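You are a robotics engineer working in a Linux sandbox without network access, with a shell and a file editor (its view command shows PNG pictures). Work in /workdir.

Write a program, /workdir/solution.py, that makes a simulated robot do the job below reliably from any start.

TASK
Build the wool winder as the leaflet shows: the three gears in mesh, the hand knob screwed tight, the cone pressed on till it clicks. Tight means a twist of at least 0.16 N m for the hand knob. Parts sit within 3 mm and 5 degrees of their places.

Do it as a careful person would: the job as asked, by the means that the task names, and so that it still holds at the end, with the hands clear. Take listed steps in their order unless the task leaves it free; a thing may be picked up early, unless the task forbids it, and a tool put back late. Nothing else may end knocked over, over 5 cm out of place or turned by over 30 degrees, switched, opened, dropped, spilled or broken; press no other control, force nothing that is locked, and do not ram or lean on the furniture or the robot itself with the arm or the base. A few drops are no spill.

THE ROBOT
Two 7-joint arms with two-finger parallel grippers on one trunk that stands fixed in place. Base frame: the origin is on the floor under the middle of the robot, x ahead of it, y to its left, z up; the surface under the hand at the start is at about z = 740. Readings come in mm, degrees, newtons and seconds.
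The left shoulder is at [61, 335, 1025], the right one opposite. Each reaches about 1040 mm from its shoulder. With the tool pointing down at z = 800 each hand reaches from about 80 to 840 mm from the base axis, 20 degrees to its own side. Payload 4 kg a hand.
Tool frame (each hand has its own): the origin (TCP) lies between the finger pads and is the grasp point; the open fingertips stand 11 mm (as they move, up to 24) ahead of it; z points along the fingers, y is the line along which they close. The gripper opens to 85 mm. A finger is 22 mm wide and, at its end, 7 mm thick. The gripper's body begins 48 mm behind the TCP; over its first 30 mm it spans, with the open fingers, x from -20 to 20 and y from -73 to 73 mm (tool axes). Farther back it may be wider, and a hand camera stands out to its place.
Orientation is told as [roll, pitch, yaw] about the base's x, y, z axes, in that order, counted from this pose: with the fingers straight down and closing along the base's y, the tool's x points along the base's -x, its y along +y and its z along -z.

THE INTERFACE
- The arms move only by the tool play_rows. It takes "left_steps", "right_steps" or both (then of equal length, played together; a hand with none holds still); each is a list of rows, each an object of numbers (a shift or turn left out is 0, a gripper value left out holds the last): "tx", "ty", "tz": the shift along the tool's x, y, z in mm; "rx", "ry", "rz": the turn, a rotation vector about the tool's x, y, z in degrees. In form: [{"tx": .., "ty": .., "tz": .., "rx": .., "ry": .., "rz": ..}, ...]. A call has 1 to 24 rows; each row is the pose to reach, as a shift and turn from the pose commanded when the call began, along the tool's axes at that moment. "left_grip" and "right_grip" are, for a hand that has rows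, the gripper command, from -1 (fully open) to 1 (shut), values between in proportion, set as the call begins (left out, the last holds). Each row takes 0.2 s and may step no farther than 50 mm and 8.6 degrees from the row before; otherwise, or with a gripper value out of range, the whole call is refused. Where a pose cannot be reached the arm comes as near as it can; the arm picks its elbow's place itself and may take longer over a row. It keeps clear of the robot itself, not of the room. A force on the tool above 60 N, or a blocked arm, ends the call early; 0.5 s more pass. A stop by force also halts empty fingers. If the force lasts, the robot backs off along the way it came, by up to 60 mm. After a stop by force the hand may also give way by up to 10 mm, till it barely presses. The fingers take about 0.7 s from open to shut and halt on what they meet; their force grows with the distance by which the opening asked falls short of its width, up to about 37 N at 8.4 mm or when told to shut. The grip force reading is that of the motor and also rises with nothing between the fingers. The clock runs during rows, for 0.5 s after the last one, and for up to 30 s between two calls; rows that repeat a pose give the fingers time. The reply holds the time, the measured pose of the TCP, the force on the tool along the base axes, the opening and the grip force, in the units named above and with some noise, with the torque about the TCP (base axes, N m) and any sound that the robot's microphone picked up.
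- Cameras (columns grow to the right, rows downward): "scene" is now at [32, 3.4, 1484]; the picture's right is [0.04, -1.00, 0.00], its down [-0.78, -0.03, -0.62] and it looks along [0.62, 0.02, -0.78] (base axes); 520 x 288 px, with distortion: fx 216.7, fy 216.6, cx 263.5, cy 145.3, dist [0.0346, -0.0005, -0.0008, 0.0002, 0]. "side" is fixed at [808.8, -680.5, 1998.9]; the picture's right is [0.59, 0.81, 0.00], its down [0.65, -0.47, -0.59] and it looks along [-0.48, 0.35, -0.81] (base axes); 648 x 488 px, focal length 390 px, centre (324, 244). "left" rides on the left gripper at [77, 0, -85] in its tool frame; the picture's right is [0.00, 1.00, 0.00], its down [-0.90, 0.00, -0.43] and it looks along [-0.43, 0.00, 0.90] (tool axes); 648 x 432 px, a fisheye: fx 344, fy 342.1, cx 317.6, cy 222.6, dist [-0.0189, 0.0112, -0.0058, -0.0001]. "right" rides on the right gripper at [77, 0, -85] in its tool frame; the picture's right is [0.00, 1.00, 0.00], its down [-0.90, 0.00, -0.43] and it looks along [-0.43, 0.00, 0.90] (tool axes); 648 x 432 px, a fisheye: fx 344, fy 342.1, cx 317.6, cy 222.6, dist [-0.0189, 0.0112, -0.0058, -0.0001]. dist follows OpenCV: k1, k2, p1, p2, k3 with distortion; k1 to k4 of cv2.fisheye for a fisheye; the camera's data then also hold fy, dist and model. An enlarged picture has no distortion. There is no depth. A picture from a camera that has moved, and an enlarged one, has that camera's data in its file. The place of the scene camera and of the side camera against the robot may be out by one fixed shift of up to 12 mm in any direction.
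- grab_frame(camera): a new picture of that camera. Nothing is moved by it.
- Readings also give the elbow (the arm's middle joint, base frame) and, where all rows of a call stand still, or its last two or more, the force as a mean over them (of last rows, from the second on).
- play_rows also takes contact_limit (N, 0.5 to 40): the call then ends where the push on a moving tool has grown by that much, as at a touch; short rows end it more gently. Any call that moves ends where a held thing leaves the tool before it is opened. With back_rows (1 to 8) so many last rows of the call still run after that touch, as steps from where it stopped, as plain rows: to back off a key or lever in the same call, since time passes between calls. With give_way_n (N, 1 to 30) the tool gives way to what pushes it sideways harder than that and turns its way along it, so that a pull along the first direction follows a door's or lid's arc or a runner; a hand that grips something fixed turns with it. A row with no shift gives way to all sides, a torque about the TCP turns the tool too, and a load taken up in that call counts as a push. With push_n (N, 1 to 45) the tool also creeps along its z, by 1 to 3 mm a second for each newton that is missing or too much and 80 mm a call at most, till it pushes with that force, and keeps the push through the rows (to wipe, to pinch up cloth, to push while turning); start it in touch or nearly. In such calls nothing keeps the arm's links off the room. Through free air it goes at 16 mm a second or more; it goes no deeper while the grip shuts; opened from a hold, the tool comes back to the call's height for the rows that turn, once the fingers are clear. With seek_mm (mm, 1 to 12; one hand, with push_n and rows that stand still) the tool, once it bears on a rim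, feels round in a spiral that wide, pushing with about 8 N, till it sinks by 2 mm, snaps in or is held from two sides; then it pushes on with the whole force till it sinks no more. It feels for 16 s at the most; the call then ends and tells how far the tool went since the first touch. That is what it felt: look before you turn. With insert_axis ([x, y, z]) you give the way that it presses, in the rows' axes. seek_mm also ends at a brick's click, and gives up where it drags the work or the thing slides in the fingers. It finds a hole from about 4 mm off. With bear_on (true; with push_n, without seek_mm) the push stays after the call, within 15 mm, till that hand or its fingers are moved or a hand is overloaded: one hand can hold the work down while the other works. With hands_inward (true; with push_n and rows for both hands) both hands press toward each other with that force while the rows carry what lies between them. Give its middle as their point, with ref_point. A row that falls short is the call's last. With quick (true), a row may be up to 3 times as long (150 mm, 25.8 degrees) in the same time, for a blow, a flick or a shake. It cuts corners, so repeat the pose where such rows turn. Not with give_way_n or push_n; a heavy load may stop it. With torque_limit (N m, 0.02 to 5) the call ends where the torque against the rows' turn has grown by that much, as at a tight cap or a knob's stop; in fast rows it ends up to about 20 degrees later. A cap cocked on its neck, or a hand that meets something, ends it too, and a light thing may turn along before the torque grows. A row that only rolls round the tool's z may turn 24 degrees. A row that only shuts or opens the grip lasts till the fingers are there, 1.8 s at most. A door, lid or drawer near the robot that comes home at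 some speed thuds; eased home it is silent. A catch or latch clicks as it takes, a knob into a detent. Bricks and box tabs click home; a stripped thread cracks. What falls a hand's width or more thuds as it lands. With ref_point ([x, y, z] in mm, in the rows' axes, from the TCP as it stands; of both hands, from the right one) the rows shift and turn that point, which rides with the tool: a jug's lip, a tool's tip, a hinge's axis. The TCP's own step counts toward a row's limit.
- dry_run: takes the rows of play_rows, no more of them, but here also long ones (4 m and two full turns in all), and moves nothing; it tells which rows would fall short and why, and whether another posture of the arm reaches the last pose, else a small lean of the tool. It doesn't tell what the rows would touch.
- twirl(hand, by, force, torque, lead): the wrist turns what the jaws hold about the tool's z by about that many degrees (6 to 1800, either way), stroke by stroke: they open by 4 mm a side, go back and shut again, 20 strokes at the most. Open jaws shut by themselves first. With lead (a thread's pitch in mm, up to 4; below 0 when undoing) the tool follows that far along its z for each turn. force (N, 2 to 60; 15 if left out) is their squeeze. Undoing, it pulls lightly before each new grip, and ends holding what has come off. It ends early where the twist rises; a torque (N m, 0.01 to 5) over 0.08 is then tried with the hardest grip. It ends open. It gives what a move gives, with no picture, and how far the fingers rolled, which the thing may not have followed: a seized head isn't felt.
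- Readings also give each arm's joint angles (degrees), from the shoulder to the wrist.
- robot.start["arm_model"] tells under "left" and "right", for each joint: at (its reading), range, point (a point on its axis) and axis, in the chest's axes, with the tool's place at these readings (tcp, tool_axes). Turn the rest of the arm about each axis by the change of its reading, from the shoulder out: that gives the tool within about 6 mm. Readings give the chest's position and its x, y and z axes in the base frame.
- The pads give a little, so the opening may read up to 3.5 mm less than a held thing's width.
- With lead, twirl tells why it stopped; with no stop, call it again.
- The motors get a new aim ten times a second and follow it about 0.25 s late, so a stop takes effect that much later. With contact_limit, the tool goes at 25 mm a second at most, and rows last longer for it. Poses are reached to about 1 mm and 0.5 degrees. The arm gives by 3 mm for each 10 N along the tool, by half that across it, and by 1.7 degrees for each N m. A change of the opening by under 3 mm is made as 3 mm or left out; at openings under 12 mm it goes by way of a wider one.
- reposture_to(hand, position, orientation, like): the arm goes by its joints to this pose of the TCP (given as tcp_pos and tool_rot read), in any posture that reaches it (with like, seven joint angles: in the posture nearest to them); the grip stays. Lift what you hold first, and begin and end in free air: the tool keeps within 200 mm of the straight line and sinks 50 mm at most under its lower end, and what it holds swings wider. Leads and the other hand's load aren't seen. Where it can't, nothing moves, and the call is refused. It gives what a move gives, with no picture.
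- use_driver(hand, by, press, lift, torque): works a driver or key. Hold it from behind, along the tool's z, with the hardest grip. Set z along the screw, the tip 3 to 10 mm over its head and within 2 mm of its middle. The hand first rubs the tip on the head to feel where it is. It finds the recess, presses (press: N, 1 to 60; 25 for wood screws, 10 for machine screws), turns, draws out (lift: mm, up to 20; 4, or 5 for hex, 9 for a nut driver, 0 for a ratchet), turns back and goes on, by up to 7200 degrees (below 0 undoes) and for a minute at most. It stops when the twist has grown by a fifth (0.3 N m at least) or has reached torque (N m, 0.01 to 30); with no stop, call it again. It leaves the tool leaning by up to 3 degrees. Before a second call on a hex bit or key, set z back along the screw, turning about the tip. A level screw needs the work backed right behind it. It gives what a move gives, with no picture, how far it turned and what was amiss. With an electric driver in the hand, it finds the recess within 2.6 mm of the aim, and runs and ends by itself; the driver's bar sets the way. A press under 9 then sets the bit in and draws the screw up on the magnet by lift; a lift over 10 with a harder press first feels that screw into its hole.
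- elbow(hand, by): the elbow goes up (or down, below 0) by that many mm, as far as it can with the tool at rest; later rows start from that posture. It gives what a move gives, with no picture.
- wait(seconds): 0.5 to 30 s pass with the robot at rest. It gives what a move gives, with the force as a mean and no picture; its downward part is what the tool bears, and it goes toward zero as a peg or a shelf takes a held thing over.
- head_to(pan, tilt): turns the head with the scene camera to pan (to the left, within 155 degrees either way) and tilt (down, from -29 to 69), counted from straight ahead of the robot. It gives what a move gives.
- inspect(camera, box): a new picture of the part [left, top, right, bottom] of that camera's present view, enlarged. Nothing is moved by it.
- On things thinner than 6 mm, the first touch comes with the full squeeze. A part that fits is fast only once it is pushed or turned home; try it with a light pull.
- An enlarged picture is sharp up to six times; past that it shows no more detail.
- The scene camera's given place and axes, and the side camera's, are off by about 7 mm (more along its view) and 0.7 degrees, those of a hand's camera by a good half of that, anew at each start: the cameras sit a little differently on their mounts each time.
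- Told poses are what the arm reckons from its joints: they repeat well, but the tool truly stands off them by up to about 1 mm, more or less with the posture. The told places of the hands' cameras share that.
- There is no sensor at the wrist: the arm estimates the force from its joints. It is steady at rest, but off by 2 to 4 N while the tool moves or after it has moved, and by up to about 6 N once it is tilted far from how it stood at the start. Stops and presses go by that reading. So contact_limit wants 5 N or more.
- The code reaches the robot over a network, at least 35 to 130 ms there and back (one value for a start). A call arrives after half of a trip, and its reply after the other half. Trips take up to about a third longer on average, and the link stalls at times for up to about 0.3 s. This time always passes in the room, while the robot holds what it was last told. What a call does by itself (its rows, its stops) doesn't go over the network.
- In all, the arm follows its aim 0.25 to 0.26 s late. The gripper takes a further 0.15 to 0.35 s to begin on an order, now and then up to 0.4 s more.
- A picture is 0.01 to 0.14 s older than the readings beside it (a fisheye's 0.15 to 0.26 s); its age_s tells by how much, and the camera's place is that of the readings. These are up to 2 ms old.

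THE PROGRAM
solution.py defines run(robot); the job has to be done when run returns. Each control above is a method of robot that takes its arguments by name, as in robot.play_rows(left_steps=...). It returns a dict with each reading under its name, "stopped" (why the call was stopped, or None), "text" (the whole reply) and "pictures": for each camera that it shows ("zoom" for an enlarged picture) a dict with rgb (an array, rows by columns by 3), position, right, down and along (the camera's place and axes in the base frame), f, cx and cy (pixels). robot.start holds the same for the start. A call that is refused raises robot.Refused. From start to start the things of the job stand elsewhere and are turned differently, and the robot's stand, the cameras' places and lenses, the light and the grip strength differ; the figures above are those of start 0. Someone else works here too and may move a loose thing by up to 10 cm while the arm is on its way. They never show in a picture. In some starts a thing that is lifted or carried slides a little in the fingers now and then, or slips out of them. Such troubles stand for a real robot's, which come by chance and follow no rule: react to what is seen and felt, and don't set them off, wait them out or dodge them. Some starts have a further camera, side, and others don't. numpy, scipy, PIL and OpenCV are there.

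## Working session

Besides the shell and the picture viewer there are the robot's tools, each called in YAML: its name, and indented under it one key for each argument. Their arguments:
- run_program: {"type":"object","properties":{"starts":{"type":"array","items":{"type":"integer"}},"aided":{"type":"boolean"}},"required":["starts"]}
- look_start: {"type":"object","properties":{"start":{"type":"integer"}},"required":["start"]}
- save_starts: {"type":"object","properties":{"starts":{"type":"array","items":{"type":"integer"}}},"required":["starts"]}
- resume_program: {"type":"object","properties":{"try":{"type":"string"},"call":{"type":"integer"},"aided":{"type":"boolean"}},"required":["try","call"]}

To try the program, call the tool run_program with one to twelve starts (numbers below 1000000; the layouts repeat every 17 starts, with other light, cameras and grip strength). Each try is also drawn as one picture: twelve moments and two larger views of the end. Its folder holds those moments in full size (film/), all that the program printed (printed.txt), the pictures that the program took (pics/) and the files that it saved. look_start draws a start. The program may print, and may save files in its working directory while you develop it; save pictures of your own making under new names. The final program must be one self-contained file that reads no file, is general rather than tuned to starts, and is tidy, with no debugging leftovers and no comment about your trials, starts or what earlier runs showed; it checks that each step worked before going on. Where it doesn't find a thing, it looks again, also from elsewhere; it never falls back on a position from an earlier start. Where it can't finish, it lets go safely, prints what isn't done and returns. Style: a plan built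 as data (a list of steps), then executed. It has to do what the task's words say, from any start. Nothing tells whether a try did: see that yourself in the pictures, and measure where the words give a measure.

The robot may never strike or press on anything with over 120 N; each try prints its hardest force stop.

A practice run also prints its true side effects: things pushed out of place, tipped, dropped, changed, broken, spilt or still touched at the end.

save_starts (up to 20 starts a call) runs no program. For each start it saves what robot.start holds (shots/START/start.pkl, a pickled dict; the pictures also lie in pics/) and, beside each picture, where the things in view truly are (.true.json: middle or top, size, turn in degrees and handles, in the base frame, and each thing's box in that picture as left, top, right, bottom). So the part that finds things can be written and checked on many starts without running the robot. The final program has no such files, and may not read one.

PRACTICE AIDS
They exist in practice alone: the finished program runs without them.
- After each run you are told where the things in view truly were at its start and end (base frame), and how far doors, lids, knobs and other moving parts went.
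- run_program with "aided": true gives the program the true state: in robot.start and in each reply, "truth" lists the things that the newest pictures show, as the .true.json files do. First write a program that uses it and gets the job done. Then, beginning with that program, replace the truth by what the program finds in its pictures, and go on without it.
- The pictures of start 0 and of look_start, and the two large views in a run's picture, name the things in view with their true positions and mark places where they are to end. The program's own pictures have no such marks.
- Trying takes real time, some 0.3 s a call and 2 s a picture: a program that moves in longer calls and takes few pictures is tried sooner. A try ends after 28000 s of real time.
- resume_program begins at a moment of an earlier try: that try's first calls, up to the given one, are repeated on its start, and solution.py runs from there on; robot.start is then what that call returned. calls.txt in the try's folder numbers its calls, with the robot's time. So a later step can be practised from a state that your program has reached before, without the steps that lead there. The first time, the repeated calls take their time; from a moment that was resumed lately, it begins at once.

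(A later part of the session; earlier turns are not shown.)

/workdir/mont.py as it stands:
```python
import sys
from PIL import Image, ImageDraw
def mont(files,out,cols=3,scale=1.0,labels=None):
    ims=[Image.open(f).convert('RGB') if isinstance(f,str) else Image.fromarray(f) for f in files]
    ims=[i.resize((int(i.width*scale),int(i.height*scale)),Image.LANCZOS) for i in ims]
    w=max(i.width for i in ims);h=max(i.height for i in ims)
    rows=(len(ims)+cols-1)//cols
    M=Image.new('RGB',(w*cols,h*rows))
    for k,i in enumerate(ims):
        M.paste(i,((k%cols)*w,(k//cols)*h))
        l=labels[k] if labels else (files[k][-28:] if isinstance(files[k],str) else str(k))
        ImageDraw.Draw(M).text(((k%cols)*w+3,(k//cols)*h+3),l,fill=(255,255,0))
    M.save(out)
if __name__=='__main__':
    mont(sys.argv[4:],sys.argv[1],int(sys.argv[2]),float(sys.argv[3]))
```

```bash
cd /workdir; for s in 4; do echo == $s; grep -v "  cand" runs/016_start$s/log.txt | awk '/crank gear: in place/{f=1} f' | head -150 | cut -c1-170; done
```

```text
== 4
crank gear: in place
#81 c79 t170 grasp idler gear left ('end', 13.5, 0) [180.     0.37   0.09] 44.0 0.66 None 
#82 c82 t176 confirm idler gear [546.39 297.93 748.  ] 0.02 [-0.56  0.12 -0.16] 0.33 0.78  |err [-1. -1.  1.] tilt 0
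#83 c85 t180 confirm idler gear [546.35 298.07 748.  ] 0.02 [-0.03  0.14 -0.  ] 0.04 0.74  |err [-1. -1.  0.] tilt 0
#84 c86 t182 gap 19.7 20.0 [ 0.26 -0.18  0.1 ] 
#85 c88 t184 held [-0.45  0.43 39.9 ] [-0.13  0.67  0.7 ] [-0.64  0.3  -0.5 ] 0.63 19.7 11.43 
   ! play_rows ['stopped in row 11 (left hand): the held thing left the tool; the commanded pose is now the measured one']
idler gear: the left hand was stopped on its way: stopped in row 11 (left hand): the held thing left the tool; the commanded pose is now the measured one
#90 c93 t192 spot idler gear 0.45 [556. 120. 762.] [552.78 121.79 761.08] 0.15 0.76  |err [ 1. -2.  1.] tilt 0
#91 c93 t192 grasp idler gear left ('end', 13.5, 0) [165.     0.03   0.14] 44.0 0.5 None 
#92 c95 t196 confirm idler gear [552.06 122.81 748.  ] 0.02 [-0.72  1.06 -0.58] 0.09 0.78  |err [ 0. -1.  1.] tilt 0
#93 c98 t201 confirm idler gear [551.93 123.22 748.  ] 0.02 [-0.12  0.41 -0.  ] -0.01 0.73  |err [-0. -1.  0.] tilt 0
#94 c99 t203 gap 20.0 20.0 [ 0.17 -0.53  0.2 ] 
#95 c101 t205 held [-0.12  0.07 39.87] [0.18 0.53 0.57] [-0.32  0.34  0.02] 0.64 20.0 11.3 
#96 c103 t208 base [579.18 -85.28 739.77] 2.0 [-0.09 -0.15 -0.23] 0.68  |err [-1. -1. -0.] tilt 0
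#97 c103 t208 mate -0.15 0.78 
#98 c104 t208 held [-0.07  0.52 39.77] [ 0.04  0.45 -0.11] [-0.11 -0.05  0.08] 0.63 20.0 10.8 
#99 c107 t211 held [-0.41  0.38 39.53] [-0.33 -0.15 -0.23] [ 0.02  0.02 -0.  ] 0.65 20.0 10.92 
#100 c108 t215 lower -0.33 [-1.3  1.8  4.1] 20.0 None 
#101 c112 t220 POST idler gear [ 0.4  -0.54  0.4 ] 0.26 13.15 0.76 0.64  |err [-0. -0.  1.] tilt 0
idler gear: in place
#102 c112 t220 grasp spindle gear left ('side', 44, 90, -1, 3) [ 98.63 -11.53  -0.  ] 38.0 2.64 None 
#103 c114 t226 confirm spindle gear [589.81  70.12 758.36] 101.72 [0.38 0.52 0.91] 0.0 0.65  |err [ 0. -0. -1.] tilt 102
#104 c117 t231 confirm spindle gear [590.    70.89 758.32] 101.97 [ 0.2   0.77 -0.04] 0.0 0.68  |err [ 0.  0. -1.] tilt 102
#105 c118 t233 gap 13.5 14.0 [-0.25 -0.44  0.55] 
#106 c120 t235 held [-44.86   0.34  23.28] [-0.39  0.57  0.17] [-1.67 -0.19 -0.36] 0.66 13.5 7.71 
#107 c122 t239 held [-44.77  -0.76  23.06] [ 0.09 -1.1  -0.22] [3.33 0.07 0.87] 0.67 13.5 7.52 
#108 c124 t244 put down spindle gear stopped in row 12 (left hand): the force on the tool changed by as much as was asked; the commanded pose now lies on the row's line, 
#109 c129 t250 confirm spindle gear [594.97  69.11 758.  ] 102.06 [-0.55 -0.14 -0.96] 0.0 0.66  |err [ 1. -0. -1.] tilt 102
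#110 c129 t250 grasp spindle gear left ('side', 44, 90, -1, 3) [ 99.17 -12.06  -0.  ] 38.0 2.44 None 
#111 c131 t255 confirm spindle gear [595.02  69.1  758.14] 102.04 [ 0.04 -0.01  0.15] 0.0 0.67  |err [ 1. -0. -1.] tilt 102
#112 c134 t261 confirm spindle gear [595.38  69.07 758.47] 101.95 [ 0.36 -0.03  0.32] 0.0 0.69  |err [ 1. -0. -1.] tilt 102
#113 c135 t263 gap 14.0 14.0 [-0.34  0.2  -0.41] 
#114 c137 t265 held [-44.34  -0.99  22.45] [-0.56 -0.7  -0.06] [ 1.98 -0.14  0.61] 0.7 14.0 8.68 
#115 c139 t270 held [-44.31  -0.93  23.01] [0.03 0.06 0.57] [0.1  0.05 0.06] 0.68 14.0 8.45 
#116 c141 t276 put down spindle gear None [596.11  69.49 757.78] 102.04 [-0.7  1.3 -1.1] 
#117 c146 t282 confirm spindle gear [595.18  68.89 758.14] 102.06 [-0.93 -0.6   0.35] 0.0 0.66  |err [-0.  0. -1.] tilt 102
#118 c146 t282 grasp spindle gear right ('side', 44, 75, -1, 3) [ 99.03 -27.06  -0.  ] 38.0 3.18 None 
#119 c151 t302 confirm spindle gear [594.94  68.75 758.46] 102.22 [-0.24 -0.14  0.33] 0.0 0.64  |err [-1.  0. -1.] tilt 102
#120 c154 t307 confirm spindle gear [594.61  68.66 758.6 ] 102.13 [-0.33 -0.09  0.14] 0.0 0.68  |err [-1.  0. -1.] tilt 102
#121 c155 t310 gap 14.0 14.0 [-0.12  0.25 -0.7 ] 
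#122 c157 t312 held [-43.12   0.91  34.58] [-0.75  0.92  0.8 ] [-0.75 -0.09  0.36] 0.65 14.0 11.69 
#123 c161 t320 held [-44.6    0.97  34.08] [-1.48  0.06 -0.5 ] [-0.08  0.37  0.02] 0.66 14.0 10.87 
#124 c163 t326 put down spindle gear stopped in row 12 (right hand): the force on the tool changed by as much as was asked; the commanded pose now lies on the row's line,
#125 c168 t333 confirm spindle gear [599.35  61.24 739.99] 0.07 [-0.78  1.74  0.47] -1.39 0.64  |err [-2.  1.  0.] tilt 0
#126 c168 t333 grasp spindle gear right ('end', 36, 0) [135.    -0.02  -0.07] 38.0 0.4 None 
#127 c170 t338 confirm spindle gear [600.6   60.21 740.  ] 0.04 [ 1.25 -1.03  0.01] -1.13 0.73  |err [-0.  0.  0.] tilt 0
#128 c173 t344 confirm spindle gear [600.43  60.23 740.  ] 0.05 [-0.17  0.02  0.01] -0.24 0.72  |err [-1.  0.  1.] tilt 0
#129 c174 t347 gap 14.0 14.0 [ 0.42 -0.03  0.14] 
#130 c176 t349 held [ 0.08  0.77 61.91] [ 0.36  0.42 -0.08] [ 0.17 -0.12 -0.08] 0.7 14.0 24.87 
#131 c178 t352 base [579.04 -84.97 740.  ] 2.47 [0.03 0.39 0.  ] 0.52  |err [-1. -1.  0.] tilt 0
#132 c178 t352 mate -0.37 0.73 
#133 c179 t352 held [ 0.27  0.58 61.61] [ 0.19 -0.2  -0.3 ] [ 0.03 -0.18 -0.  ] 0.68 14.0 24.95 
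#134 c182 t356 held [ 0.31  0.57 61.18] [ 0.04 -0.01 -0.43] [ 0.16 -0.03  0.13] 0.66 14.0 25.26 
#135 c183 t360 lower 0.72 [0.9 0.3 2.1] 14.0 stopped in row 15 (right hand): the force on the tool change 
#136 c187 t366 POST spindle gear [-0.03  0.36 -0.05] 0.17 -72.19 0.68 0.42  |err [-1.  0.  0.] tilt 0
spindle gear: in place
#137 c187 t366 grasp thrust ring right ('end', 0.3, 12) [120.    12.83   0.61] 50.0 1.75 None 
#138 c189 t371 confirm thrust ring [ 639.86 -380.12  755.  ] 0.0 [-0.52  1.01  1.37] 0.33 0.64  |err [-0. -0.  0.] tilt 0
#139 c192 t376 confirm thrust ring [ 639.2  -378.96  752.55] 4.39 [-0.66  1.16 -2.45] 0.0 0.38  |err [-1.  1. -2.] tilt 0
thrust ring: it lies otherwise than was thought
#140 c193 t378 grasp thrust ring right ('end', 0.3, 0) [105.02   4.36  -0.49] 50.0 0.36 None 
#141 c195 t381 gone thrust ring 0.32  |err [-0.  1. -2.] tilt 0
thrust ring: it is no longer where it was
#150 c199 t386 spot thrust ring 0.42 [ 636. -372.  746.] [ 640.45 -379.17  755.14] 2.32 0.44  |err [ 0.  1. -2.] tilt 0
#151 c199 t386 grasp thrust ring right ('end', 0.3, 12) [104.99   9.79  -0.7 ] 50.0 1.72 None 
#152 c201 t391 confirm thrust ring [ 639.73 -378.06  750.17] 6.66 [-0.73  1.   -2.47] 0.0 0.42  |err [-0.  2. -4.] tilt 0
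#153 c204 t397 confirm thrust ring [ 639.14 -378.18  750.71] 7.38 [-0.59 -0.12  0.54] 0.0 0.39  |err [-1.  2. -4.] tilt 0
#154 c205 t399 gap 24.0 26.0 [ 0.72 -0.4   0.71] 
#155 c207 t401 held [-1.21  0.85 25.07] [-0.69 -0.11 -0.87] [ 0.05 -6.63  0.09] 0.49 24.0 5.75 
#156 c209 t406 base [578.86 -85.36 740.  ] 1.88 [-0.29  0.47 -0.  ] 0.47  |err [-1. -1. -0.] tilt 0
#157 c210 t406 held [-0.71  1.24 24.05] [ 0.5   0.4  -1.02] [-0.23 -3.65 -0.03] 0.47 24.0 7.38 
#158 c213 t410 held [ 0.49  0.79 22.36] [ 1.2  -0.46 -1.69] [-0.61  2.42 -0.3 ] 0.6 24.0 8.83 
#159 c215 t411 held [ 1.11  1.15 22.07] [ 0.62  0.37 -0.29] [-0.47  0.76 -0.19] 0.62 24.0 10.37 
#160 c217 t413 held [ 1.21  1.11 21.86] [ 0.09 -0.04 -0.21] [-0.17  0.06 -0.05] 0.62 24.0 10.65 
#161 c218 t417 lower 0.01 [ 1.1 -0.5  2.5] 24.0 stopped in row 15 (right hand): the force on the tool change 
#162 c222 t422 POST thrust ring [-0.09  0.03 -1.31] 1.26 -13.7 0.5 0.47  |err [-1. -0. -1.] tilt 0
thrust ring: in place
#163 c222 t422 grasp hand knob right ('end', 4, 0) [165.     0.51  -0.25] 51.79 0.8 None 
#164 c224 t427 confirm hand knob [ 501.41 -339.28  740.  ] 0.01 [-0.14 -0.43  0.61] -0.54 0.56  |err [ 0. -0. -0.] tilt 0
#165 c227 t432 confirm hand knob [ 501.6  -339.44  740.  ] 0.02 [ 0.19 -0.16  0.  ] 0.06 0.66  |err [ 1. -0.  0.] tilt 0
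#166 c228 t435 gap 27.3 27.79 [ 0.32 -0.26  0.07] 
#167 c230 t437 held [ 0.19  0.5  28.66] [ 0.65  0.67 -0.44] [1.15 4.44 0.04] 0.45 27.3 12.0 
#168 c232 t441 base [579.52 -86.39 739.74] 0.85 [ 0.8  -0.23 -0.26] 0.46  |err [-0. -2. -0.] tilt 0
#169 c233 t441   slid? 0.28 0.59 [-2.08  0.46  1.86] [-2.11 -5.12 -0.38] 
#170 c233 t441 held [-1.89  0.96 30.51] [-2.08  0.46  1.86] [-2.11 -5.12 -0.38] 0.59 27.3 13.0 
#171 c236 t445   slid? 0.42 0.34 [-0.36  0.34  5.18] [-0.77 12.9  -0.28] 
#172 c236 t445 held [-2.51  1.42 31.75] [-0.62  0.47  1.24] [-0.92  1.63 -0.07] 0.42 27.3 10.84 
#173 c238 t447   slid? 0.41 0.4 [-2.34 -0.04  0.62] [ 0.89 -9.25 -0.26] 
#174 c238 t447 held [-2.56  1.43 32.09] [-0.05  0.01  0.34] [0.46 0.24 0.  ] 0.41 27.3 9.77 
#175 c239 t450 lower 10.51 [0.4 1.9 2.1] 27.3 stopped in row 8 (right hand): the force on the tool changed 
#176 c240 t455 seek 4.12 [0.7 0.4 3.3] 27.3 
#177 c241 t456 lower 4.12 [0.7 0.5 2.6] 27.3 None 
hand knob: it met no seat
#178 c244 t462   slid? 0.3 0.47 [ 0.01 -0.12 -0.76] [-1.04 -2.53 -1.6 ] 
#179 c244 t462 held [-2.55  1.31 31.34] [ 0.01 -0.12 -0.76] [-1.04 -2.53 -1.6 ] 0.47 27.3 9.36 
#180 c246 t468 put down hand knob None [560.64  40.41 738.09] 0.32 [0.4 1.6 5.1] 
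#181 c251 t474 confirm hand knob [561.85  40.99 739.99] 0.01 [1.21 0.58 1.91] -1.0 0.57  |err [-0. -0. -0.] tilt 0
#182 c251 t474 grasp hand knob right ('end', 4, 0) [-165.    0.   -0.] 51.79 0.32 None 
#183 c253 t477 confirm hand knob [561.67  41.26 739.99] 0.0 [-0.18  0.27 -0.  ] -0.99 0.62  |err [-0.  0. -0.] tilt 0
#184 c256 t482 confirm hand knob [561.73  41.02 740.  ] 0.01 [ 0.06 -0.24  0.01] -0.08 0.69  |err [-0.  0.  0.] tilt 0
#185 c257 t485 gap 27.5 27.79 [0.17 0.09 0.07] 
#186 c259 t487   slid? 0.32 0.35 [-1.21 -0.25  6.41] [ 4.74 10.68  0.9 ] 
#187 c259 t487 held [ 1.21  1.1  29.69] [1.44 1.01 0.59] [-0.08  7.67 -0.  ] 0.32 27.5 11.99 
#188 c261 t491   slid? 0.29 0.62 [-1.57 -0.26 -0.02] [-0.15 -8.1  -0.37] 
#189 c261 t491 held [-0.36  0.83 29.67] [-1.57 -0.26 -0.02] [-0.15 -8.1  -0.37] 0.62 27.5 12.05 
#190 c263 t496 put down hand knob None [560.45  40.17 739.32] 0.1 [0.2 0.2 6.4] 
#191 c268 t503 confirm hand knob [560.87  40.46 740.  ] 0.0 [0.43 0.29 0.67] -0.6 0.6  |err [-0.  0. -0.] tilt 0
#192 c268 t503 grasp hand knob right ('end', 4, 0) [-165.    0.   -0.] 51.79 0.31 None 
#193 c270 t506 confirm hand knob [560.76  40.11 740.  ] 0.0 [-0.11 -0.35  0.  ] -0.75 0.62  |err [-0.  0. -0.] tilt 0
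#194 c273 t511 confirm hand knob [560.66  40.06 740.  ] 0.01 [-0.1  -0.05  0.  ] -0.06 0.69  |err [-0.  0. -0.] tilt 0
#195 c274 t513 gap 27.5 27.79 [ 0.05  0.14 -0.03] 
#196 c276 t515   slid? 0.26 0.34 [-3.43  0.39  6.82] [1.03 2.62 0.12] 
#197 c276 t515 held [-3.45  0.57 35.82] [-3.43  0.39  6.82] [1.03 2.62 0.12] 0.34 27.5 12.09 
#198 c278 t519   slid? 0.24 0.48 [ 0.73  0.33 -3.37] [-0.65 -4.82 -0.25] 
#199 c278 t519 held [-2.73  0.9  32.45] [ 0.73  0.33 -3.37] [-0.65 -4.82 -0.25] 0.48 27.5 5.62 
#200 c280 t524 put down hand knob None [559.82  39.91 736.98] 0.12 [1.7 1.7 2.7] 
#201 c285 t531 confirm hand knob [561.57  41.25 738.38] 5.28 [1.65 1.64 0.5 ] 0.0 0.43  |err [-1. -0. -2.] tilt 0
#202 c285 t531 grasp hand knob right ('end', 4, 0) [-105.02    5.26    0.48] 51.79 0.52 None 
#203 c287 t535 confirm hand knob [562.89  41.85 740.35] 6.83 [1.32 0.6  1.97] 0.0 0.42  |err [ 1. -0.  0.] tilt 0
#204 c290 t541 gone hand knob 0.34  |err [ 1. -0. -1.] tilt 0
hand knob: it is no longer where it was
#209 c297 t558 spot hand knob 0.49 [560.  32. 758.] [562.81  40.72 746.12] 0.14 0.62  |err [ 1. -0. -2.] tilt 0
#210 c297 t558 grasp hand knob left ('end', 4, 0) [60.    0.14  0.03] 51.79 0.46 None 
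#211 c299 t562 confirm hand knob [562.97  40.23 740.  ] 0.01 [ 0.17 -0.48  1.88] -0.46 0.64  |err [ 1. -1. -0.] tilt 0
#212 c302 t568 confirm hand knob [563.57  40.2  740.  ] 0.01 [ 0.61 -0.03  0.  ] 0.05 0.73  |err [ 2. -1. -0.] tilt 0
#213 c303 t570 gap 28.1 27.79 [ 0.22 -0.1   0.27] 
#214 c305 t572 held [ 0.1  -0.79 30.02] [-0.03 -1.19  0.72] [-0.13  0.05  0.  ] 0.71 28.1 11.79 
#215 c307 t576 base [576.74 -88.21 739.78] 2.9 [-2.7  -4.23 -0.22] 0.37  |err [ 1. -1. -0.] tilt 0
#216 c308 t576 held [ 0.12 -1.03 30.1 ] [ 0.02 -0.24  0.07] [-0.02  0.26 -0.01] 0.66 28.1 11.1 
#217 c311 t579 held [ 0.   -1.42 29.73] [-0.11 -0.39 -0.36] [ 0.13 -0.07 -0.  ] 0.66 28.1 11.05 
#218 c312 t582 lower 7.08 [ 0.4  0.7 -2.9] 28.1 stopped in row 8 (left hand): the force on the tool changed  
#219 c313 t645 twirl  4.17 41.6 810.0 
#220 c314 t706 twirl  2.67 41.3 720.0 
#221 c315 t773 twirl the twist at the wrist rose to the torque asked for 2.7 41.3 630.0 
#222 c319 t778 POST hand knob [-0.07 -0.16 -1.14] 0.72 165.99 0.64 0.41  |err [ 1. -0. -1.] tilt 0
hand knob: in place
#223 c319 t778 grasp platter right ('end', 8, 0) [-75.    -0.26  -0.01] 56.0 0.59 None 
#224 c324 t794 confirm platter [ 695.18 -285.05  747.98] 0.0 [-0.08  0.74  0.73] -0.6 0.58  |err [ 0. -1. -0.] tilt 0
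#225 c327 t799 confirm platter [ 695.41 -284.66  747.99] 0.0 [0.23 0.39 0.01] -0.35 0.63  |err [ 0. -1. -0.] tilt 0
#226 c328 t802 gap 30.8 32.0 [ 0.69 -0.74  0.1 ] 
#227 c330 t803 held [ 0.97 -0.45 33.24] [0.01 0.08 0.54] [ 0.05 -0.09  0.  ] 0.6 30.8 12.07 
#228 c332 t807 base [576.36 -86.87 740.38] 2.99 [-0.24  1.7   0.38] 0.36  |err [0. 0. 0.] tilt 0
#229 c333 t807 held [ 1.06 -0.19 32.97] [ 0.09  0.27 -0.27] [-0.15 -0.04  0.  ] 0.63 30.8 11.54 
#230 c336 t811 held [ 1.16 -0.18 32.53] [ 0.11  0.01 -0.44] [0.03 0.12 0.  ] 0.61 30.8 11.77 
#231 c337 t816 lower 0.07 [ 0.4 -0.5  7.9] 30.8 None 
#232 c341 t822 POST platter [ 0.31 -0.38 -0.27] 0.27 15.14 0.55 0.35  |err [ 0.  0. -0.] tilt 0
platter: in place
#233 c341 t822 grasp winding cone right ('side', 45, 60, -1, 10) [-23.65 -33.06  -0.  ] 56.49 1.18 None 
#234 c343 t826 confirm winding cone [ 591.72 -287.    766.32] 93.22 [-1.27 -1.25 -0.64] 0.0 0.52  |err [ 1.  1. -0.] tilt 93
```

```bash
cd /workdir; for s in 10; do echo == $s; grep -v "  cand" runs/016_start$s/log.txt | awk '/thrust ring: in place/{f=1} f' | head -50 | cut -c1-170; done;  for s in 13; do echo == $s; grep -v "  cand" runs/016_start$s/log.txt | awk '/crank gear: in place/{f=1} f' | head -40 | cut -c1-170; done
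```

```text
== 10
thrust ring: in place
#103 c152 t302 grasp hand knob left ('end', 9.5, 12) [165.    11.93  -0.02] 51.79 2.59 None 
#104 c155 t308 confirm hand knob [813.49 269.37 739.99] 0.0 [ 0.02 -0.31  1.16] -0.9 0.62  |err [-1. -1. -0.] tilt 0
#105 c158 t320 confirm hand knob [813.33 269.35 740.  ] 0.0 [-0.16 -0.02  0.  ] -0.35 0.65  |err [-1. -1. -0.] tilt 0
#106 c159 t322 gap 28.2 27.79 [ 0.29  0.   -0.38] 
#107 c161 t324 held [-2.2  1.3 33.8] [ 0.03  1.23 -0.08] [ 0.11 -0.33 -0.  ] 0.64 28.2 7.68 
#108 c163 t330 held [-1.06  1.2  34.13] [ 1.14 -0.1   0.33] [-0.23  0.01 -0.05] 0.63 28.2 7.81 
#109 c165 t335 put down hand knob stopped in row 12 (left hand): the force on the tool changed by as much as was asked; the commanded pose now lies on the row's line, as 
#110 c170 t341 confirm hand knob [560.99  79.13 739.99] 0.0 [ 0.61 -0.24 -1.15] -0.73 0.58  |err [-1. -1. -0.] tilt 0
#111 c170 t341 grasp hand knob right ('end', 4, 0) [-45.   0.   0.] 51.79 0.72 None 
#112 c175 t356 confirm hand knob [561.11  79.84 740.  ] 0.0 [0.12 0.71 0.  ] -0.74 0.62  |err [-1. -0. -0.] tilt 0
#113 c178 t360 confirm hand knob [562.08  78.87 738.96] 5.99 [ 0.97 -0.97 -1.04] 0.0 0.43  |err [-1. -1. -1.] tilt 0
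hand knob: it lies otherwise than was thought
#114 c179 t362 grasp hand knob right ('end', 4, 0) [-45.    -5.99   0.  ] 51.79 0.31 None 
#115 c181 t364 confirm hand knob [562.76  78.61 738.3 ] 7.67 [ 0.67 -0.25 -0.66] 0.0 0.4  |err [-0. -1. -2.] tilt 0
#116 c184 t369 confirm hand knob [562.29  78.54 738.1 ] 5.27 [-0.47 -0.08 -0.2 ] 0.0 0.41  |err [-0. -1. -2.] tilt 0
#117 c185 t371 gap 28.2 27.79 [-0.48  0.4   0.09] 
#118 c187 t373 held [ 0.98 -0.84 28.88] [ 0.45 -0.31 -0.3 ] [0.71 2.25 0.01] 0.47 28.2 12.23 
#119 c189 t377 base [671.93 -58.83 739.78] 107.12 [-0.16  0.96 -0.22] 0.46  |err [-0.  0. -0.] tilt 0
#120 c190 t377   slid? 0.35 0.55 [ 0.71  0.07 -1.52] [-0.49  2.65 -0.11] 
#121 c190 t377 held [ 1.68 -0.77 27.36] [ 0.71  0.07 -1.52] [-0.49  2.65 -0.11] 0.55 28.2 12.82 
#122 c193 t380 held [ 1.25 -0.96 28.1 ] [-0.43 -0.19  0.75] [ 0.39 -0.54 -0.05] 0.52 28.2 14.39 
#123 c194 t382 lower 6.33 [-1.2  1.1  2.8] 28.2 stopped in row 8 (right hand): the force on the tool changed 
#124 c195 t450 twirl  -0.44 41.6 900.0 
#125 c196 t516 twirl  -4.29 40.3 800.0 
#126 c197 t570 twirl the twist at the wrist rose to the torque asked for -5.95 41.6 425.0 
#127 c201 t574 POST hand knob [ 2.3  -0.09 -5.26] 10.03 28.58 0.26 0.35  |err [ 0. -0. -5.] tilt 0
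#136 c207 t587 spot hand knob 0.4 [500. 440. 758.] [488.47 464.97 755.07] 24.34 0.03  |err [-204.  589.  -57.] tilt 0
#145 c209 t590 spot hand knob 0.36 [500. 348. 758.] [480.44 373.7  759.34] 70.09 0.04  |err [-212.  498.  -53.] tilt 0
#154 c210 t590 spot hand knob 0.32 [540. 368. 758.] [558.91 342.82 755.81] 105.75 0.1  |err [-133.  467.  -56.] tilt 0
#163 c212 t594 spot hand knob 0.31 [488. 112. 758.] [471.35 129.78 736.13] 71.12 0.35  |err [-221.  254.  -76.] tilt 0
#172 c227 t621 spot hand knob 0.22 [ 764. -148.  758.] [ 752.32 -144.27  761.82] 86.39 0.28  |err [ 60. -20. -50.] tilt 0
#181 c229 t624 spot hand knob 0.16 [ 664. -204.  758.] [ 659.52 -211.6   757.33] 105.34 0.22  |err [-32. -88. -55.] tilt 0
#190 c234 t637 spot hand knob 0.12 [616.  60. 758.] [639.79  48.38 751.56] 17.71 0.3  |err [-52. 172. -60.] tilt 0
#199 c244 t657 spot hand knob 0.27 [ 672. -204.  758.] [ 661.68 -210.47  764.2 ] 110.36 0.25  |err [-30. -86. -48.] tilt 0
#208 c246 t660 spot hand knob 0.23 [ 728. -132.  758.] [ 749.45 -143.76  768.98] 83.59 0.27  |err [ 57. -20. -43.] tilt 0
#217 c248 t664 spot hand knob 0.19 [ 636. -144.  758.] [ 637.59 -131.1   746.05] 82.89 0.19  |err [-54.  -7. -66.] tilt 0
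#226 c250 t667 spot hand knob 0.18 [ 568. -204.  758.] [ 557.76 -226.24  761.62] 91.07 0.43  |err [-134. -102.  -50.] tilt 0
#227 c250 t667 grasp hand knob right ('side', 10, 75, -1, 7) [-179.95  -16.07    0.  ] 51.79 1.53 None 
#228 c252 t673 gone hand knob 0.17  |err [-132. -102.  -49.] tilt 0
hand knob: it is no longer where it was
#237 c257 t681 spot hand knob 0.49 [ 696. -104.  758.] [ 693.46 -125.3   805.92] 8.95 0.48  |err [ 1. -1. -6.] tilt 0
#238 c257 t681 grasp hand knob right ('end', 9.5, 0) [135.22   8.45  -2.95] 51.79 0.96 None 
#239 c259 t684 gone hand knob 0.33  |err [-1.  0. -9.] tilt 0
hand knob: it is no longer where it was
#248 c265 t697 spot hand knob 0.37 [500. 436. 758.] [515.41 412.65 755.36] 68.56 0.04  |err [-177.  537.  -57.] tilt 0
#257 c267 t700 spot hand knob 0.34 [504. 348. 758.] [489.61 374.22 764.12] 116.04 0.05  |err [-202.  498.  -48.] tilt 0
#266 c268 t700 spot hand knob 0.33 [540. 368. 758.] [557.12 340.41 759.95] 103.55 0.14  |err [-135.  464.  -52.] tilt 0
#275 c270 t704 spot hand knob 0.29 [488. 108. 758.] [473.22 134.58 720.91] 73.97 0.36  |err [-219.  259.  -91.] tilt 0
#284 c285 t731 spot hand knob 0.22 [ 764. -148.  758.] [ 752.25 -144.54  752.22] 87.65 0.35  |err [ 60. -21. -60.] tilt 0
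== 13
crank gear: in place
#68 c77 t162 grasp idler gear left ('end', 13.5, 12) [-135.     12.05   -0.21] 44.0 1.9 None 
#69 c80 t168 confirm idler gear [557.9  241.03 748.  ] 0.01 [-0.23  0.49 -0.46] -0.09 0.8  |err [ 1. -1.  0.] tilt 0
#70 c83 t174 confirm idler gear [558.02 240.48 748.  ] 0.02 [ 0.12 -0.55  0.01] -0.0 0.75  |err [ 1. -2.  1.] tilt 0
#71 c84 t176 gap 18.5 20.0 [0.15 1.19 0.15] 
#72 c86 t178 held [-3.53  1.11 39.14] [0.22 0.22 0.38] [-0.68 -0.    2.95] 0.69 18.5 12.49 
#73 c89 t184 base [ 569.36 -168.12  740.04] -18.2 [-0.23 -0.38  0.04] 0.72  |err [ 0. -1.  0.] tilt 0
#74 c89 t184 mate -0.04 0.86 
#75 c90 t184 held [-1.82  0.44 38.58] [ 1.71 -0.67 -0.56] [0.08 3.57 0.95] 0.7 18.5 12.19 
#76 c93 t187 held [-1.94  0.61 38.22] [-0.12  0.17 -0.35] [ 0.   -0.12  0.04] 0.72 18.5 12.68 
#77 c94 t191 lower 0.31 [-2.4  3.   7.5] 18.5 None 
#78 c98 t196 POST idler gear [0.48 0.13 0.15] 0.16 -34.2 0.78 0.66  |err [ 1. -0.  1.] tilt 0
idler gear: in place
#79 c98 t196 grasp spindle gear right ('end', 36, 0) [-45.     0.01   0.29] 38.0 0.94 None 
#80 c103 t213 confirm spindle gear [618.93  83.24 747.99] 0.04 [-0.23  0.3   1.14] -0.67 0.75  |err [-0. -1.  0.] tilt 0
#81 c106 t218 confirm spindle gear [618.8   83.23 748.  ] 0.01 [-0.13 -0.02  0.01] -0.02 0.77  |err [-0. -1.  1.] tilt 0
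#82 c107 t220 gap 14.0 14.0 [-0.01 -0.02 -0.56] 
#83 c109 t222 held [ 0.01 -0.15 61.51] [-0.   -0.18  0.21] [0.22 0.05 0.27] 0.71 14.0 25.56 
#84 c111 t227 base [ 569.37 -167.05  740.69] -18.44 [-0.28  0.94  0.69] 0.47  |err [ 0. -0.  1.] tilt 0
#85 c111 t227 mate 0.28 0.76 
#86 c112 t227 held [ 0.09  0.27 61.98] [0.08 0.42 0.47] [ 0.15 -0.    0.17] 0.7 14.0 25.37 
#87 c115 t229 held [-0.08  0.03 62.15] [-0.17 -0.24  0.17] [-0.06  0.17 -0.06] 0.71 14.0 24.91 
#88 c116 t233 lower -0.85 [-2.2  0.   5. ] 14.0 None 
#89 c120 t239 POST spindle gear [ 0.   -0.25  0.16] 0.07 -6.51 0.69 0.46  |err [-0. -0.  1.] tilt 0
spindle gear: in place
#90 c120 t239 grasp thrust ring right ('end', 0.3, 0) [-134.99   -0.86    0.82] 50.0 0.58 None 
#91 c122 t243 confirm thrust ring [ 637.95 -434.91  755.  ] 0.01 [0.01 1.06 0.86] -0.07 0.67  |err [-0.  0.  1.] tilt 0
#92 c125 t248 confirm thrust ring [ 638.13 -435.05  755.  ] 0.0 [ 0.18 -0.14  0.  ] 0.15 0.75  |err [ 0. -0.  1.] tilt 0
#93 c126 t250 gap 26.0 26.0 [ 0.47 -0.15 -0.09] 
#94 c128 t252 held [-0.33  0.42 25.61] [-0.1   0.85  0.21] [ 0.15 -0.4  -0.  ] 0.76 26.0 4.79 
#95 c130 t263 base [ 569.63 -167.1   739.83] -17.74 [-0.46 -0.91 -0.17] 0.42  |err [ 1. -0. -0.] tilt 0
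#96 c131 t263 held [-0.92  0.23 25.74] [-0.59 -0.18  0.13] [-0.11 -0.12 -0.  ] 0.73 26.0 4.65 
#97 c134 t266 held [-1.03  0.2  25.87] [-0.1  -0.04  0.13] [ 0.05 -0.   -0.  ] 0.73 26.0 4.51 
#98 c135 t270 lower -0.47 [-3.  -1.3  5.8] 26.0 None 
#99 c139 t275 POST thrust ring [ 0.08  0.45 -0.2 ] 0.47 58.81 0.57 0.32  |err [ 1. -0.  0.] tilt 0
thrust ring: in place
#100 c139 t275 grasp hand knob right ('end', 4, 0) [-120.     -0.33    0.11] 51.79 0.58 None 
#101 c142 t281 confirm hand knob [ 545.17 -382.16  748.  ] 0.0 [0.68 0.98 0.46] -0.42 0.64  |err [ 0. -0. -0.] tilt 0
#102 c145 t285 gone hand knob 0.34  |err [-1. -3. -3.] tilt 0
hand knob: it is no longer where it was
```

```bash
cd /workdir; for s in 13; do echo == $s; grep -v "  cand" runs/016_start$s/log.txt | awk '/thrust ring: in place/{f=1} f' | head -30 | cut -c1-150; grep -v "  cand" runs/016_start$s/log.txt | awk '/winding cone: in place/{f=1} f' | head -24 | cut -c1-150; done; for s in 7; do echo == $s; grep -v "  cand" runs/016_start$s/log.txt | awk '/winding cone: in place/{f=1} f' | head -28 | cut -c1-230; done
```

```text
== 13
thrust ring: in place
#100 c139 t275 grasp hand knob right ('end', 4, 0) [-120.     -0.33    0.11] 51.79 0.58 None 
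#101 c142 t281 confirm hand knob [ 545.17 -382.16  748.  ] 0.0 [0.68 0.98 0.46] -0.42 0.64  |err [ 0. -0. -0.] tilt 0
#102 c145 t285 gone hand knob 0.34  |err [-1. -3. -3.] tilt 0
hand knob: it is no longer where it was
#107 c149 t291 spot hand knob 0.49 [ 544. -380.  758.] [ 544.45 -383.71  753.86] 0.34 0.58  |err [-1. -2. -2.] tilt 0
#108 c149 t291 grasp hand knob right ('end', 4, 0) [-120.     -0.34    0.04] 51.79 0.57 None 
#109 c151 t295 confirm hand knob [ 544.98 -382.25  748.  ] 0.01 [0.55 1.5  2.14] -0.82 0.65  |err [-0. -0. -0.] tilt 0
#110 c154 t299 gone hand knob 0.31  |err [-1. -2. -2.] tilt 0
hand knob: it is no longer where it was
#115 c158 t305 spot hand knob 0.49 [ 544. -380.  758.] [ 544.55 -383.62  753.56] 0.32 0.61  |err [-0. -2. -2.] tilt 0
#116 c158 t305 grasp hand knob right ('end', 4, 0) [-120.     -0.32   -0.02] 51.79 0.57 None 
#117 c160 t309 confirm hand knob [ 545.1  -382.46  748.  ] 0.01 [0.58 1.2  2.44] -0.66 0.67  |err [ 0. -0. -0.] tilt 0
#118 c163 t313 gone hand knob 0.34  |err [-1. -2. -3.] tilt 0
hand knob: it is no longer where it was
#123 c167 t319 spot hand knob 0.49 [ 544. -380.  758.] [ 544.45 -383.61  753.69] 0.29 0.61  |err [-1. -2. -2.] tilt 0
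#124 c167 t319 grasp hand knob right ('end', 4, 0) [-120.     -0.29    0.  ] 51.79 0.57 None 
#125 c169 t323 confirm hand knob [ 544.98 -382.16  748.  ] 0.01 [0.55 1.48 2.31] -0.6 0.66  |err [-0. -0. -0.] tilt 0
#126 c172 t328 gone hand knob 0.27  |err [ 0. -1. -1.] tilt 0
hand knob: it is no longer where it was
#131 c176 t333 spot hand knob 0.49 [ 544. -380.  758.] [ 544.41 -383.55  754.06] 0.35 0.6  |err [-1. -2. -2.] tilt 0
#132 c176 t333 grasp hand knob right ('end', 4, 0) [-120.     -0.27    0.23] 51.79 0.57 None 
#133 c178 t337 confirm hand knob [ 545.12 -382.06  748.  ] 0.01 [0.7  1.54 1.94] -0.64 0.64  |err [ 0. -0. -0.] tilt 0
#134 c181 t342 gone hand knob 0.25  |err [-1. -2. -3.] tilt 0
hand knob: it is no longer where it was
#139 c185 t347 spot hand knob 0.5 [ 544. -380.  758.] [ 544.51 -383.46  753.74] 0.3 0.61  |err [-0. -1. -2.] tilt 0
#140 c185 t347 grasp hand knob right ('end', 4, 0) [-120.     -0.28    0.09] 51.79 0.57 None 
#141 c187 t351 confirm hand knob [ 545.02 -382.43  748.  ] 0.01 [0.52 1.08 2.26] -0.54 0.66  |err [ 0. -0.  0.] tilt 0
#142 c190 t356 gone hand knob 0.31  |err [-1. -2. -2.] tilt 0
hand knob: it is no longer where it was
winding cone: in place
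#251 c332 t750 grasp yarn guide right ('end', 59, 0) [104.7   -4.48  -7.63] 45.6 0.46 None 
#252 c334 t754 confirm yarn guide [ 706.78 -447.06  751.54] 0.11 [-8.52 -9.55  0.49] 0.0 0.58  |err [-0. -1.  3.] tilt 0
#253 c337 t759 confirm yarn guide [ 707.44 -447.05  750.87] 0.08 [ 0.66  0.02 -0.67] 0.0 0.57  |err [ 0. -1.  2.] tilt 0
#254 c338 t762 gap 21.6 21.6 [-0.32 -0.33  1.62] 
#255 c340 t763 held [-0.68 -0.36 86.84] [-0.18  0.23  0.71] [ 0.33 -0.3   0.  ] 0.5 21.6 22.4 
#256 c342 t768 base [ 568.86 -167.43  740.75] -18.59 [ 0.13 -0.47  0.75] 0.59  |err [-0. -0.  1.] tilt 0
#257 c343 t768 held [-1.02  0.25 86.33] [-0.34  0.61 -0.51] [-0.14 -0.11 -0.  ] 0.54 21.6 21.75 
#258 c346 t770 held [-0.97 -0.08 86.15] [ 0.05 -0.33 -0.18] [ 0.16 -0.02  0.  ] 0.44 21.6 22.24 
#259 c347 t774 lower 2.74 [ 1.3 -0.7  0.7] 21.6 stopped in row 13 (right hand): the force on the tool change 
#260 c348 t791 seek 1.75 [3.3 3.7 6. ] 21.6 
#261 c349 t792 lower 1.75 [0.2 0.1 1.7] 21.6 stopped in row 5 (right hand): the force on the tool changed 
#262 c353 t797 POST yarn guide [ 2.1  -1.43  4.19] 0.12 -73.0 0.7 0.5  |err [ 1. -1.  4.] tilt 0
#263 c353 t797 grasp yarn guide right ('end', 59, 0) [165.    -0.11   0.06] 45.6 0.28 4.19 
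#264 c355 t800 confirm yarn guide [ 674.78 -203.52  759.25] 0.62 [-0.21  0.26  0.06] 0.0 0.71  |err [ 1. -1.  4.] tilt 0
#265 c358 t805 confirm yarn guide [ 675.37 -203.62  758.69] 0.24 [ 0.59 -0.1  -0.56] 0.0 0.56  |err [ 2. -1.  3.] tilt 0
#266 c359 t807 gap 21.6 21.6 [ 0.28 -0.42  0.81] 
#267 c360 t808 lower 3.39 [1.3 0.  1.6] 21.6 stopped in row 4 (right hand): the force on the tool changed 
#268 c361 t826 seek 2.99 [2.9 3.  7.1] 21.6 
#269 c362 t827 lower 2.99 [0.8 0.5 0.9] 21.6 stopped in row 4 (right hand): the force on the tool changed 
#270 c363 t844 seek 1.99 [-1.9 -2.6  8.7] 21.6 
#271 c364 t846 lower 1.99 [-0.1 -0.3  0.4] 21.6 stopped in row 4 (right hand): the force on the tool changed 
yarn guide: it does not go on
#272 c367 t849 base [ 568.37 -167.92  740.55] -18.29 [ 0.4  -0.23  0.55] 0.51  |err [-1. -1.  1.] tilt 0
== 7
winding cone: in place
#174 c244 t647 spot yarn guide 0.39 [ 728. -344.  754.] [ 704.63 -314.04  755.8 ] 96.98 0.38  |err [-0. -0.  1.] tilt 96
#183 c245 t647 spot yarn guide 0.29 [ 708. -316.  754.] [ 704.94 -313.08  757.39] 97.22 0.42  |err [-0.  1.  2.] tilt 96
#192 c248 t656 spot yarn guide 0.24 [ 860. -480.  822.] [ 842.69 -528.28  752.15] 82.93 0.17  |err [ 138. -214.   -3.] tilt 96
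#201 c250 t660 spot yarn guide 0.18 [ 664. -312.  822.] [ 661.67 -281.55  790.07] 17.73 0.44  |err [-43.  32.  35.] tilt 96
#202 c250 t660 grasp yarn guide right ('end', 59, 12) [-120.95   -4.52   -6.54] 45.6 1.56 None 
#203 c252 t664 gone yarn guide 0.11  |err [-44.  32.  36.] tilt 96
yarn guide: it is no longer where it was
#212 c255 t667 spot yarn guide 0.47 [ 728. -340.  754.] [ 704.62 -313.82  755.52] 96.64 0.42  |err [-0.  0.  1.] tilt 96
#221 c256 t667 spot yarn guide 0.38 [ 720. -304.  822.] [ 704.65 -312.    758.62] 97.2 0.37  |err [-0.  2.  4.] tilt 96
#230 c258 t673 spot yarn guide 0.32 [ 744. -536.  822.] [ 797.64 -558.4   760.88] 89.49 0.19  |err [  93. -244.    6.] tilt 96
#239 c260 t678 spot yarn guide 0.14 [ 896. -368.  822.] [ 963.29 -380.28  754.23] 82.47 0.16  |err [258. -66.  -1.] tilt 96
#248 c278 t713 spot yarn guide 0.37 [ 728. -340.  754.] [ 705.12 -314.63  752.9 ] 96.36 0.35  |err [ 0. -1. -2.] tilt 96
#257 c279 t713 spot yarn guide 0.29 [ 708. -316.  754.] [ 704.6  -312.82  758.23] 97.86 0.36  |err [-0.  1.  3.] tilt 96
#266 c282 t722 spot yarn guide 0.24 [ 860. -480.  822.] [ 846.59 -527.01  761.02] 82.22 0.15  |err [ 142. -213.    6.] tilt 96
#275 c286 t731 spot yarn guide 0.19 [360. 552. 822.] [359.86 638.4  759.95] 76.07 0.12  |err [-345.  952.    5.] tilt 96
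#284 c297 t756 spot yarn guide 0.37 [ 732. -340.  754.] [ 704.8  -314.35  754.77] 96.38 0.36  |err [-0. -0. -0.] tilt 96
#293 c300 t765 spot yarn guide 0.26 [ 844. -468.  822.] [ 821.62 -526.41  764.97] 76.77 0.07  |err [ 117. -212.   10.] tilt 96
#302 c304 t775 spot yarn guide 0.22 [624. 504. 754.] [636.87 531.68 775.66] 23.84 0.03  |err [-68. 846.  21.] tilt 96
#311 c308 t786 spot yarn guide 0.2 [ 708. -312.  754.] [ 704.66 -312.49  758.5 ] 97.79 0.45  |err [-0.  2.  4.] tilt 96
#312 c308 t786 grasp yarn guide right ('side', 70.5, 90, -1, 10) [128.08  -7.79  -0.  ] 45.6 1.89 None 
#313 c311 t794 confirm yarn guide [ 680.17 -281.7   760.28] 95.13 [ 0.87 -1.57 -3.84] 0.0 0.54  |err [ 0. -0.  2.] tilt 96
#314 c314 t799 confirm yarn guide [ 679.61 -282.33  759.92] 95.24 [-0.56 -0.63 -0.37] 0.0 0.55  |err [ 0. -1.  1.] tilt 96
#315 c315 t801 gap 21.5 21.6 [ 0.04 -0.23  0.38] 
#316 c317 t803 held [-71.17   0.68  16.81] [-0.52 -0.06  0.84] [-0.02 -0.17  0.46] 0.43 21.5 15.87 
#317 c317 t803 NO ROUTE right [ 724.   -338.34  801.46] [127.72  -5.13   0.04] [419.86 -63.17 863.14] [-108.8    90.11   -0.19] 
#318 c320 t815 unwound right [ 596.5 -337.6 1154.6] [-2.6, 34.4, -4.2, 38.8, 2.3, 107.0, 79.5] 
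#319 c320 t815 NO ROUTE right [ 596.5 -337.6 1154.6] [-100.3    0.1   -0.2] [419.86 -63.17 863.14] [-108.8    90.11   -0.19] 
```

```bash
cd /workdir; cat > t.py <<'E'
from dev import *
import sys
fs=[glob.glob('runs/%s/o%03d_*'%(a.split(':')[0],int(n)))[0] for a in sys.argv[3:] for n in a.split(':')[1].split(',')]
mont(fs,'v/a.png',int(sys.argv[1]),float(sys.argv[2]),labels=[f[5:] for f in fs])
E
cp t.py ov.py; python3 ov.py 3 0.65 016_start14:132,133,143 016_start16:95,96,106,108,109,119; grep -n "" runs/016_start14/calls.txt | sed -n 141,150p;  grep -n "" runs/016_start16/calls.txt | sed -n 140,150p
```

```text
141:141 300.0 s inspect
142:142 301.5 s play_rows
143:143 304.7 s play_rows
144:144 304.8 s inspect
145:145 306.0 s play_rows
146:146 308.2 s play_rows
147:147 310.0 s play_rows
148:148 311.6 s play_rows
149:149 315.2 s play_rows
150:150 315.3 s grab_frame
140:140 260.4 s play_rows
141:141 260.6 s inspect
142:142 262.0 s play_rows
143:143 265.1 s play_rows
144:144 265.2 s inspect
145:145 267.2 s play_rows
146:146 269.4 s play_rows
147:147 270.9 s play_rows
148:148 274.1 s play_rows
149:149 275.6 s play_rows
150:150 275.8 s grab_frame
```

View /workdir/v/a.png

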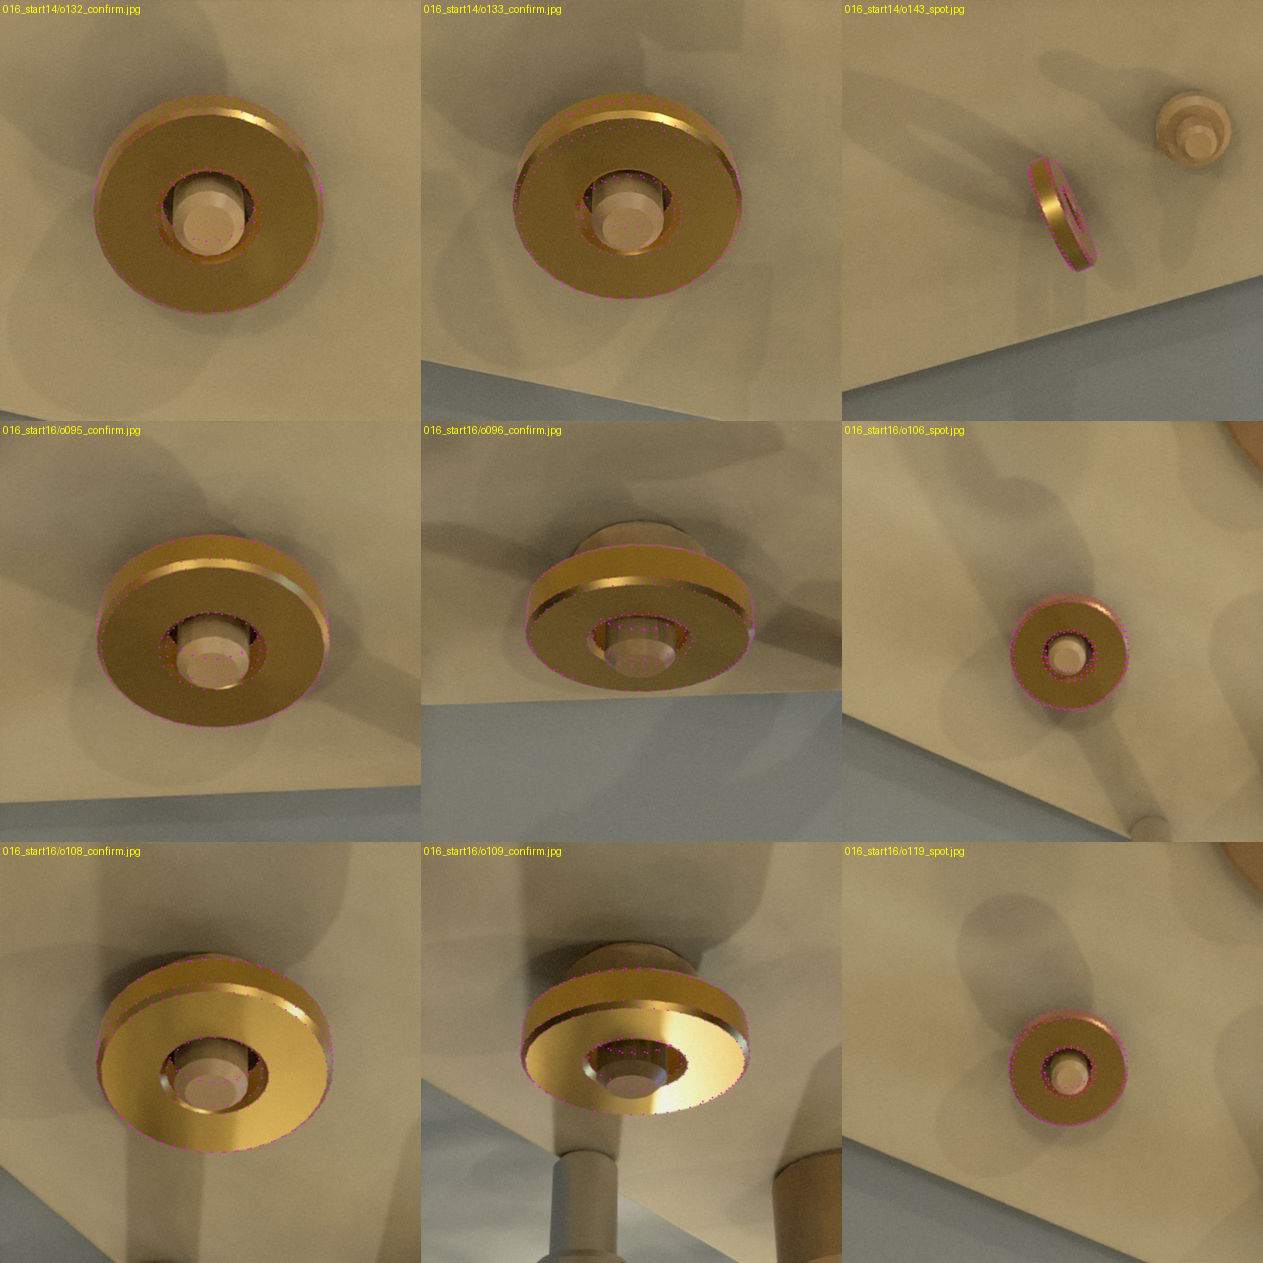

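```bash
cd /workdir; python3 ov.py 3 0.65 016_start13:101,102,110 016_start4:165,167,170,172,187 016_start10:127
```

```text
(no output)
```

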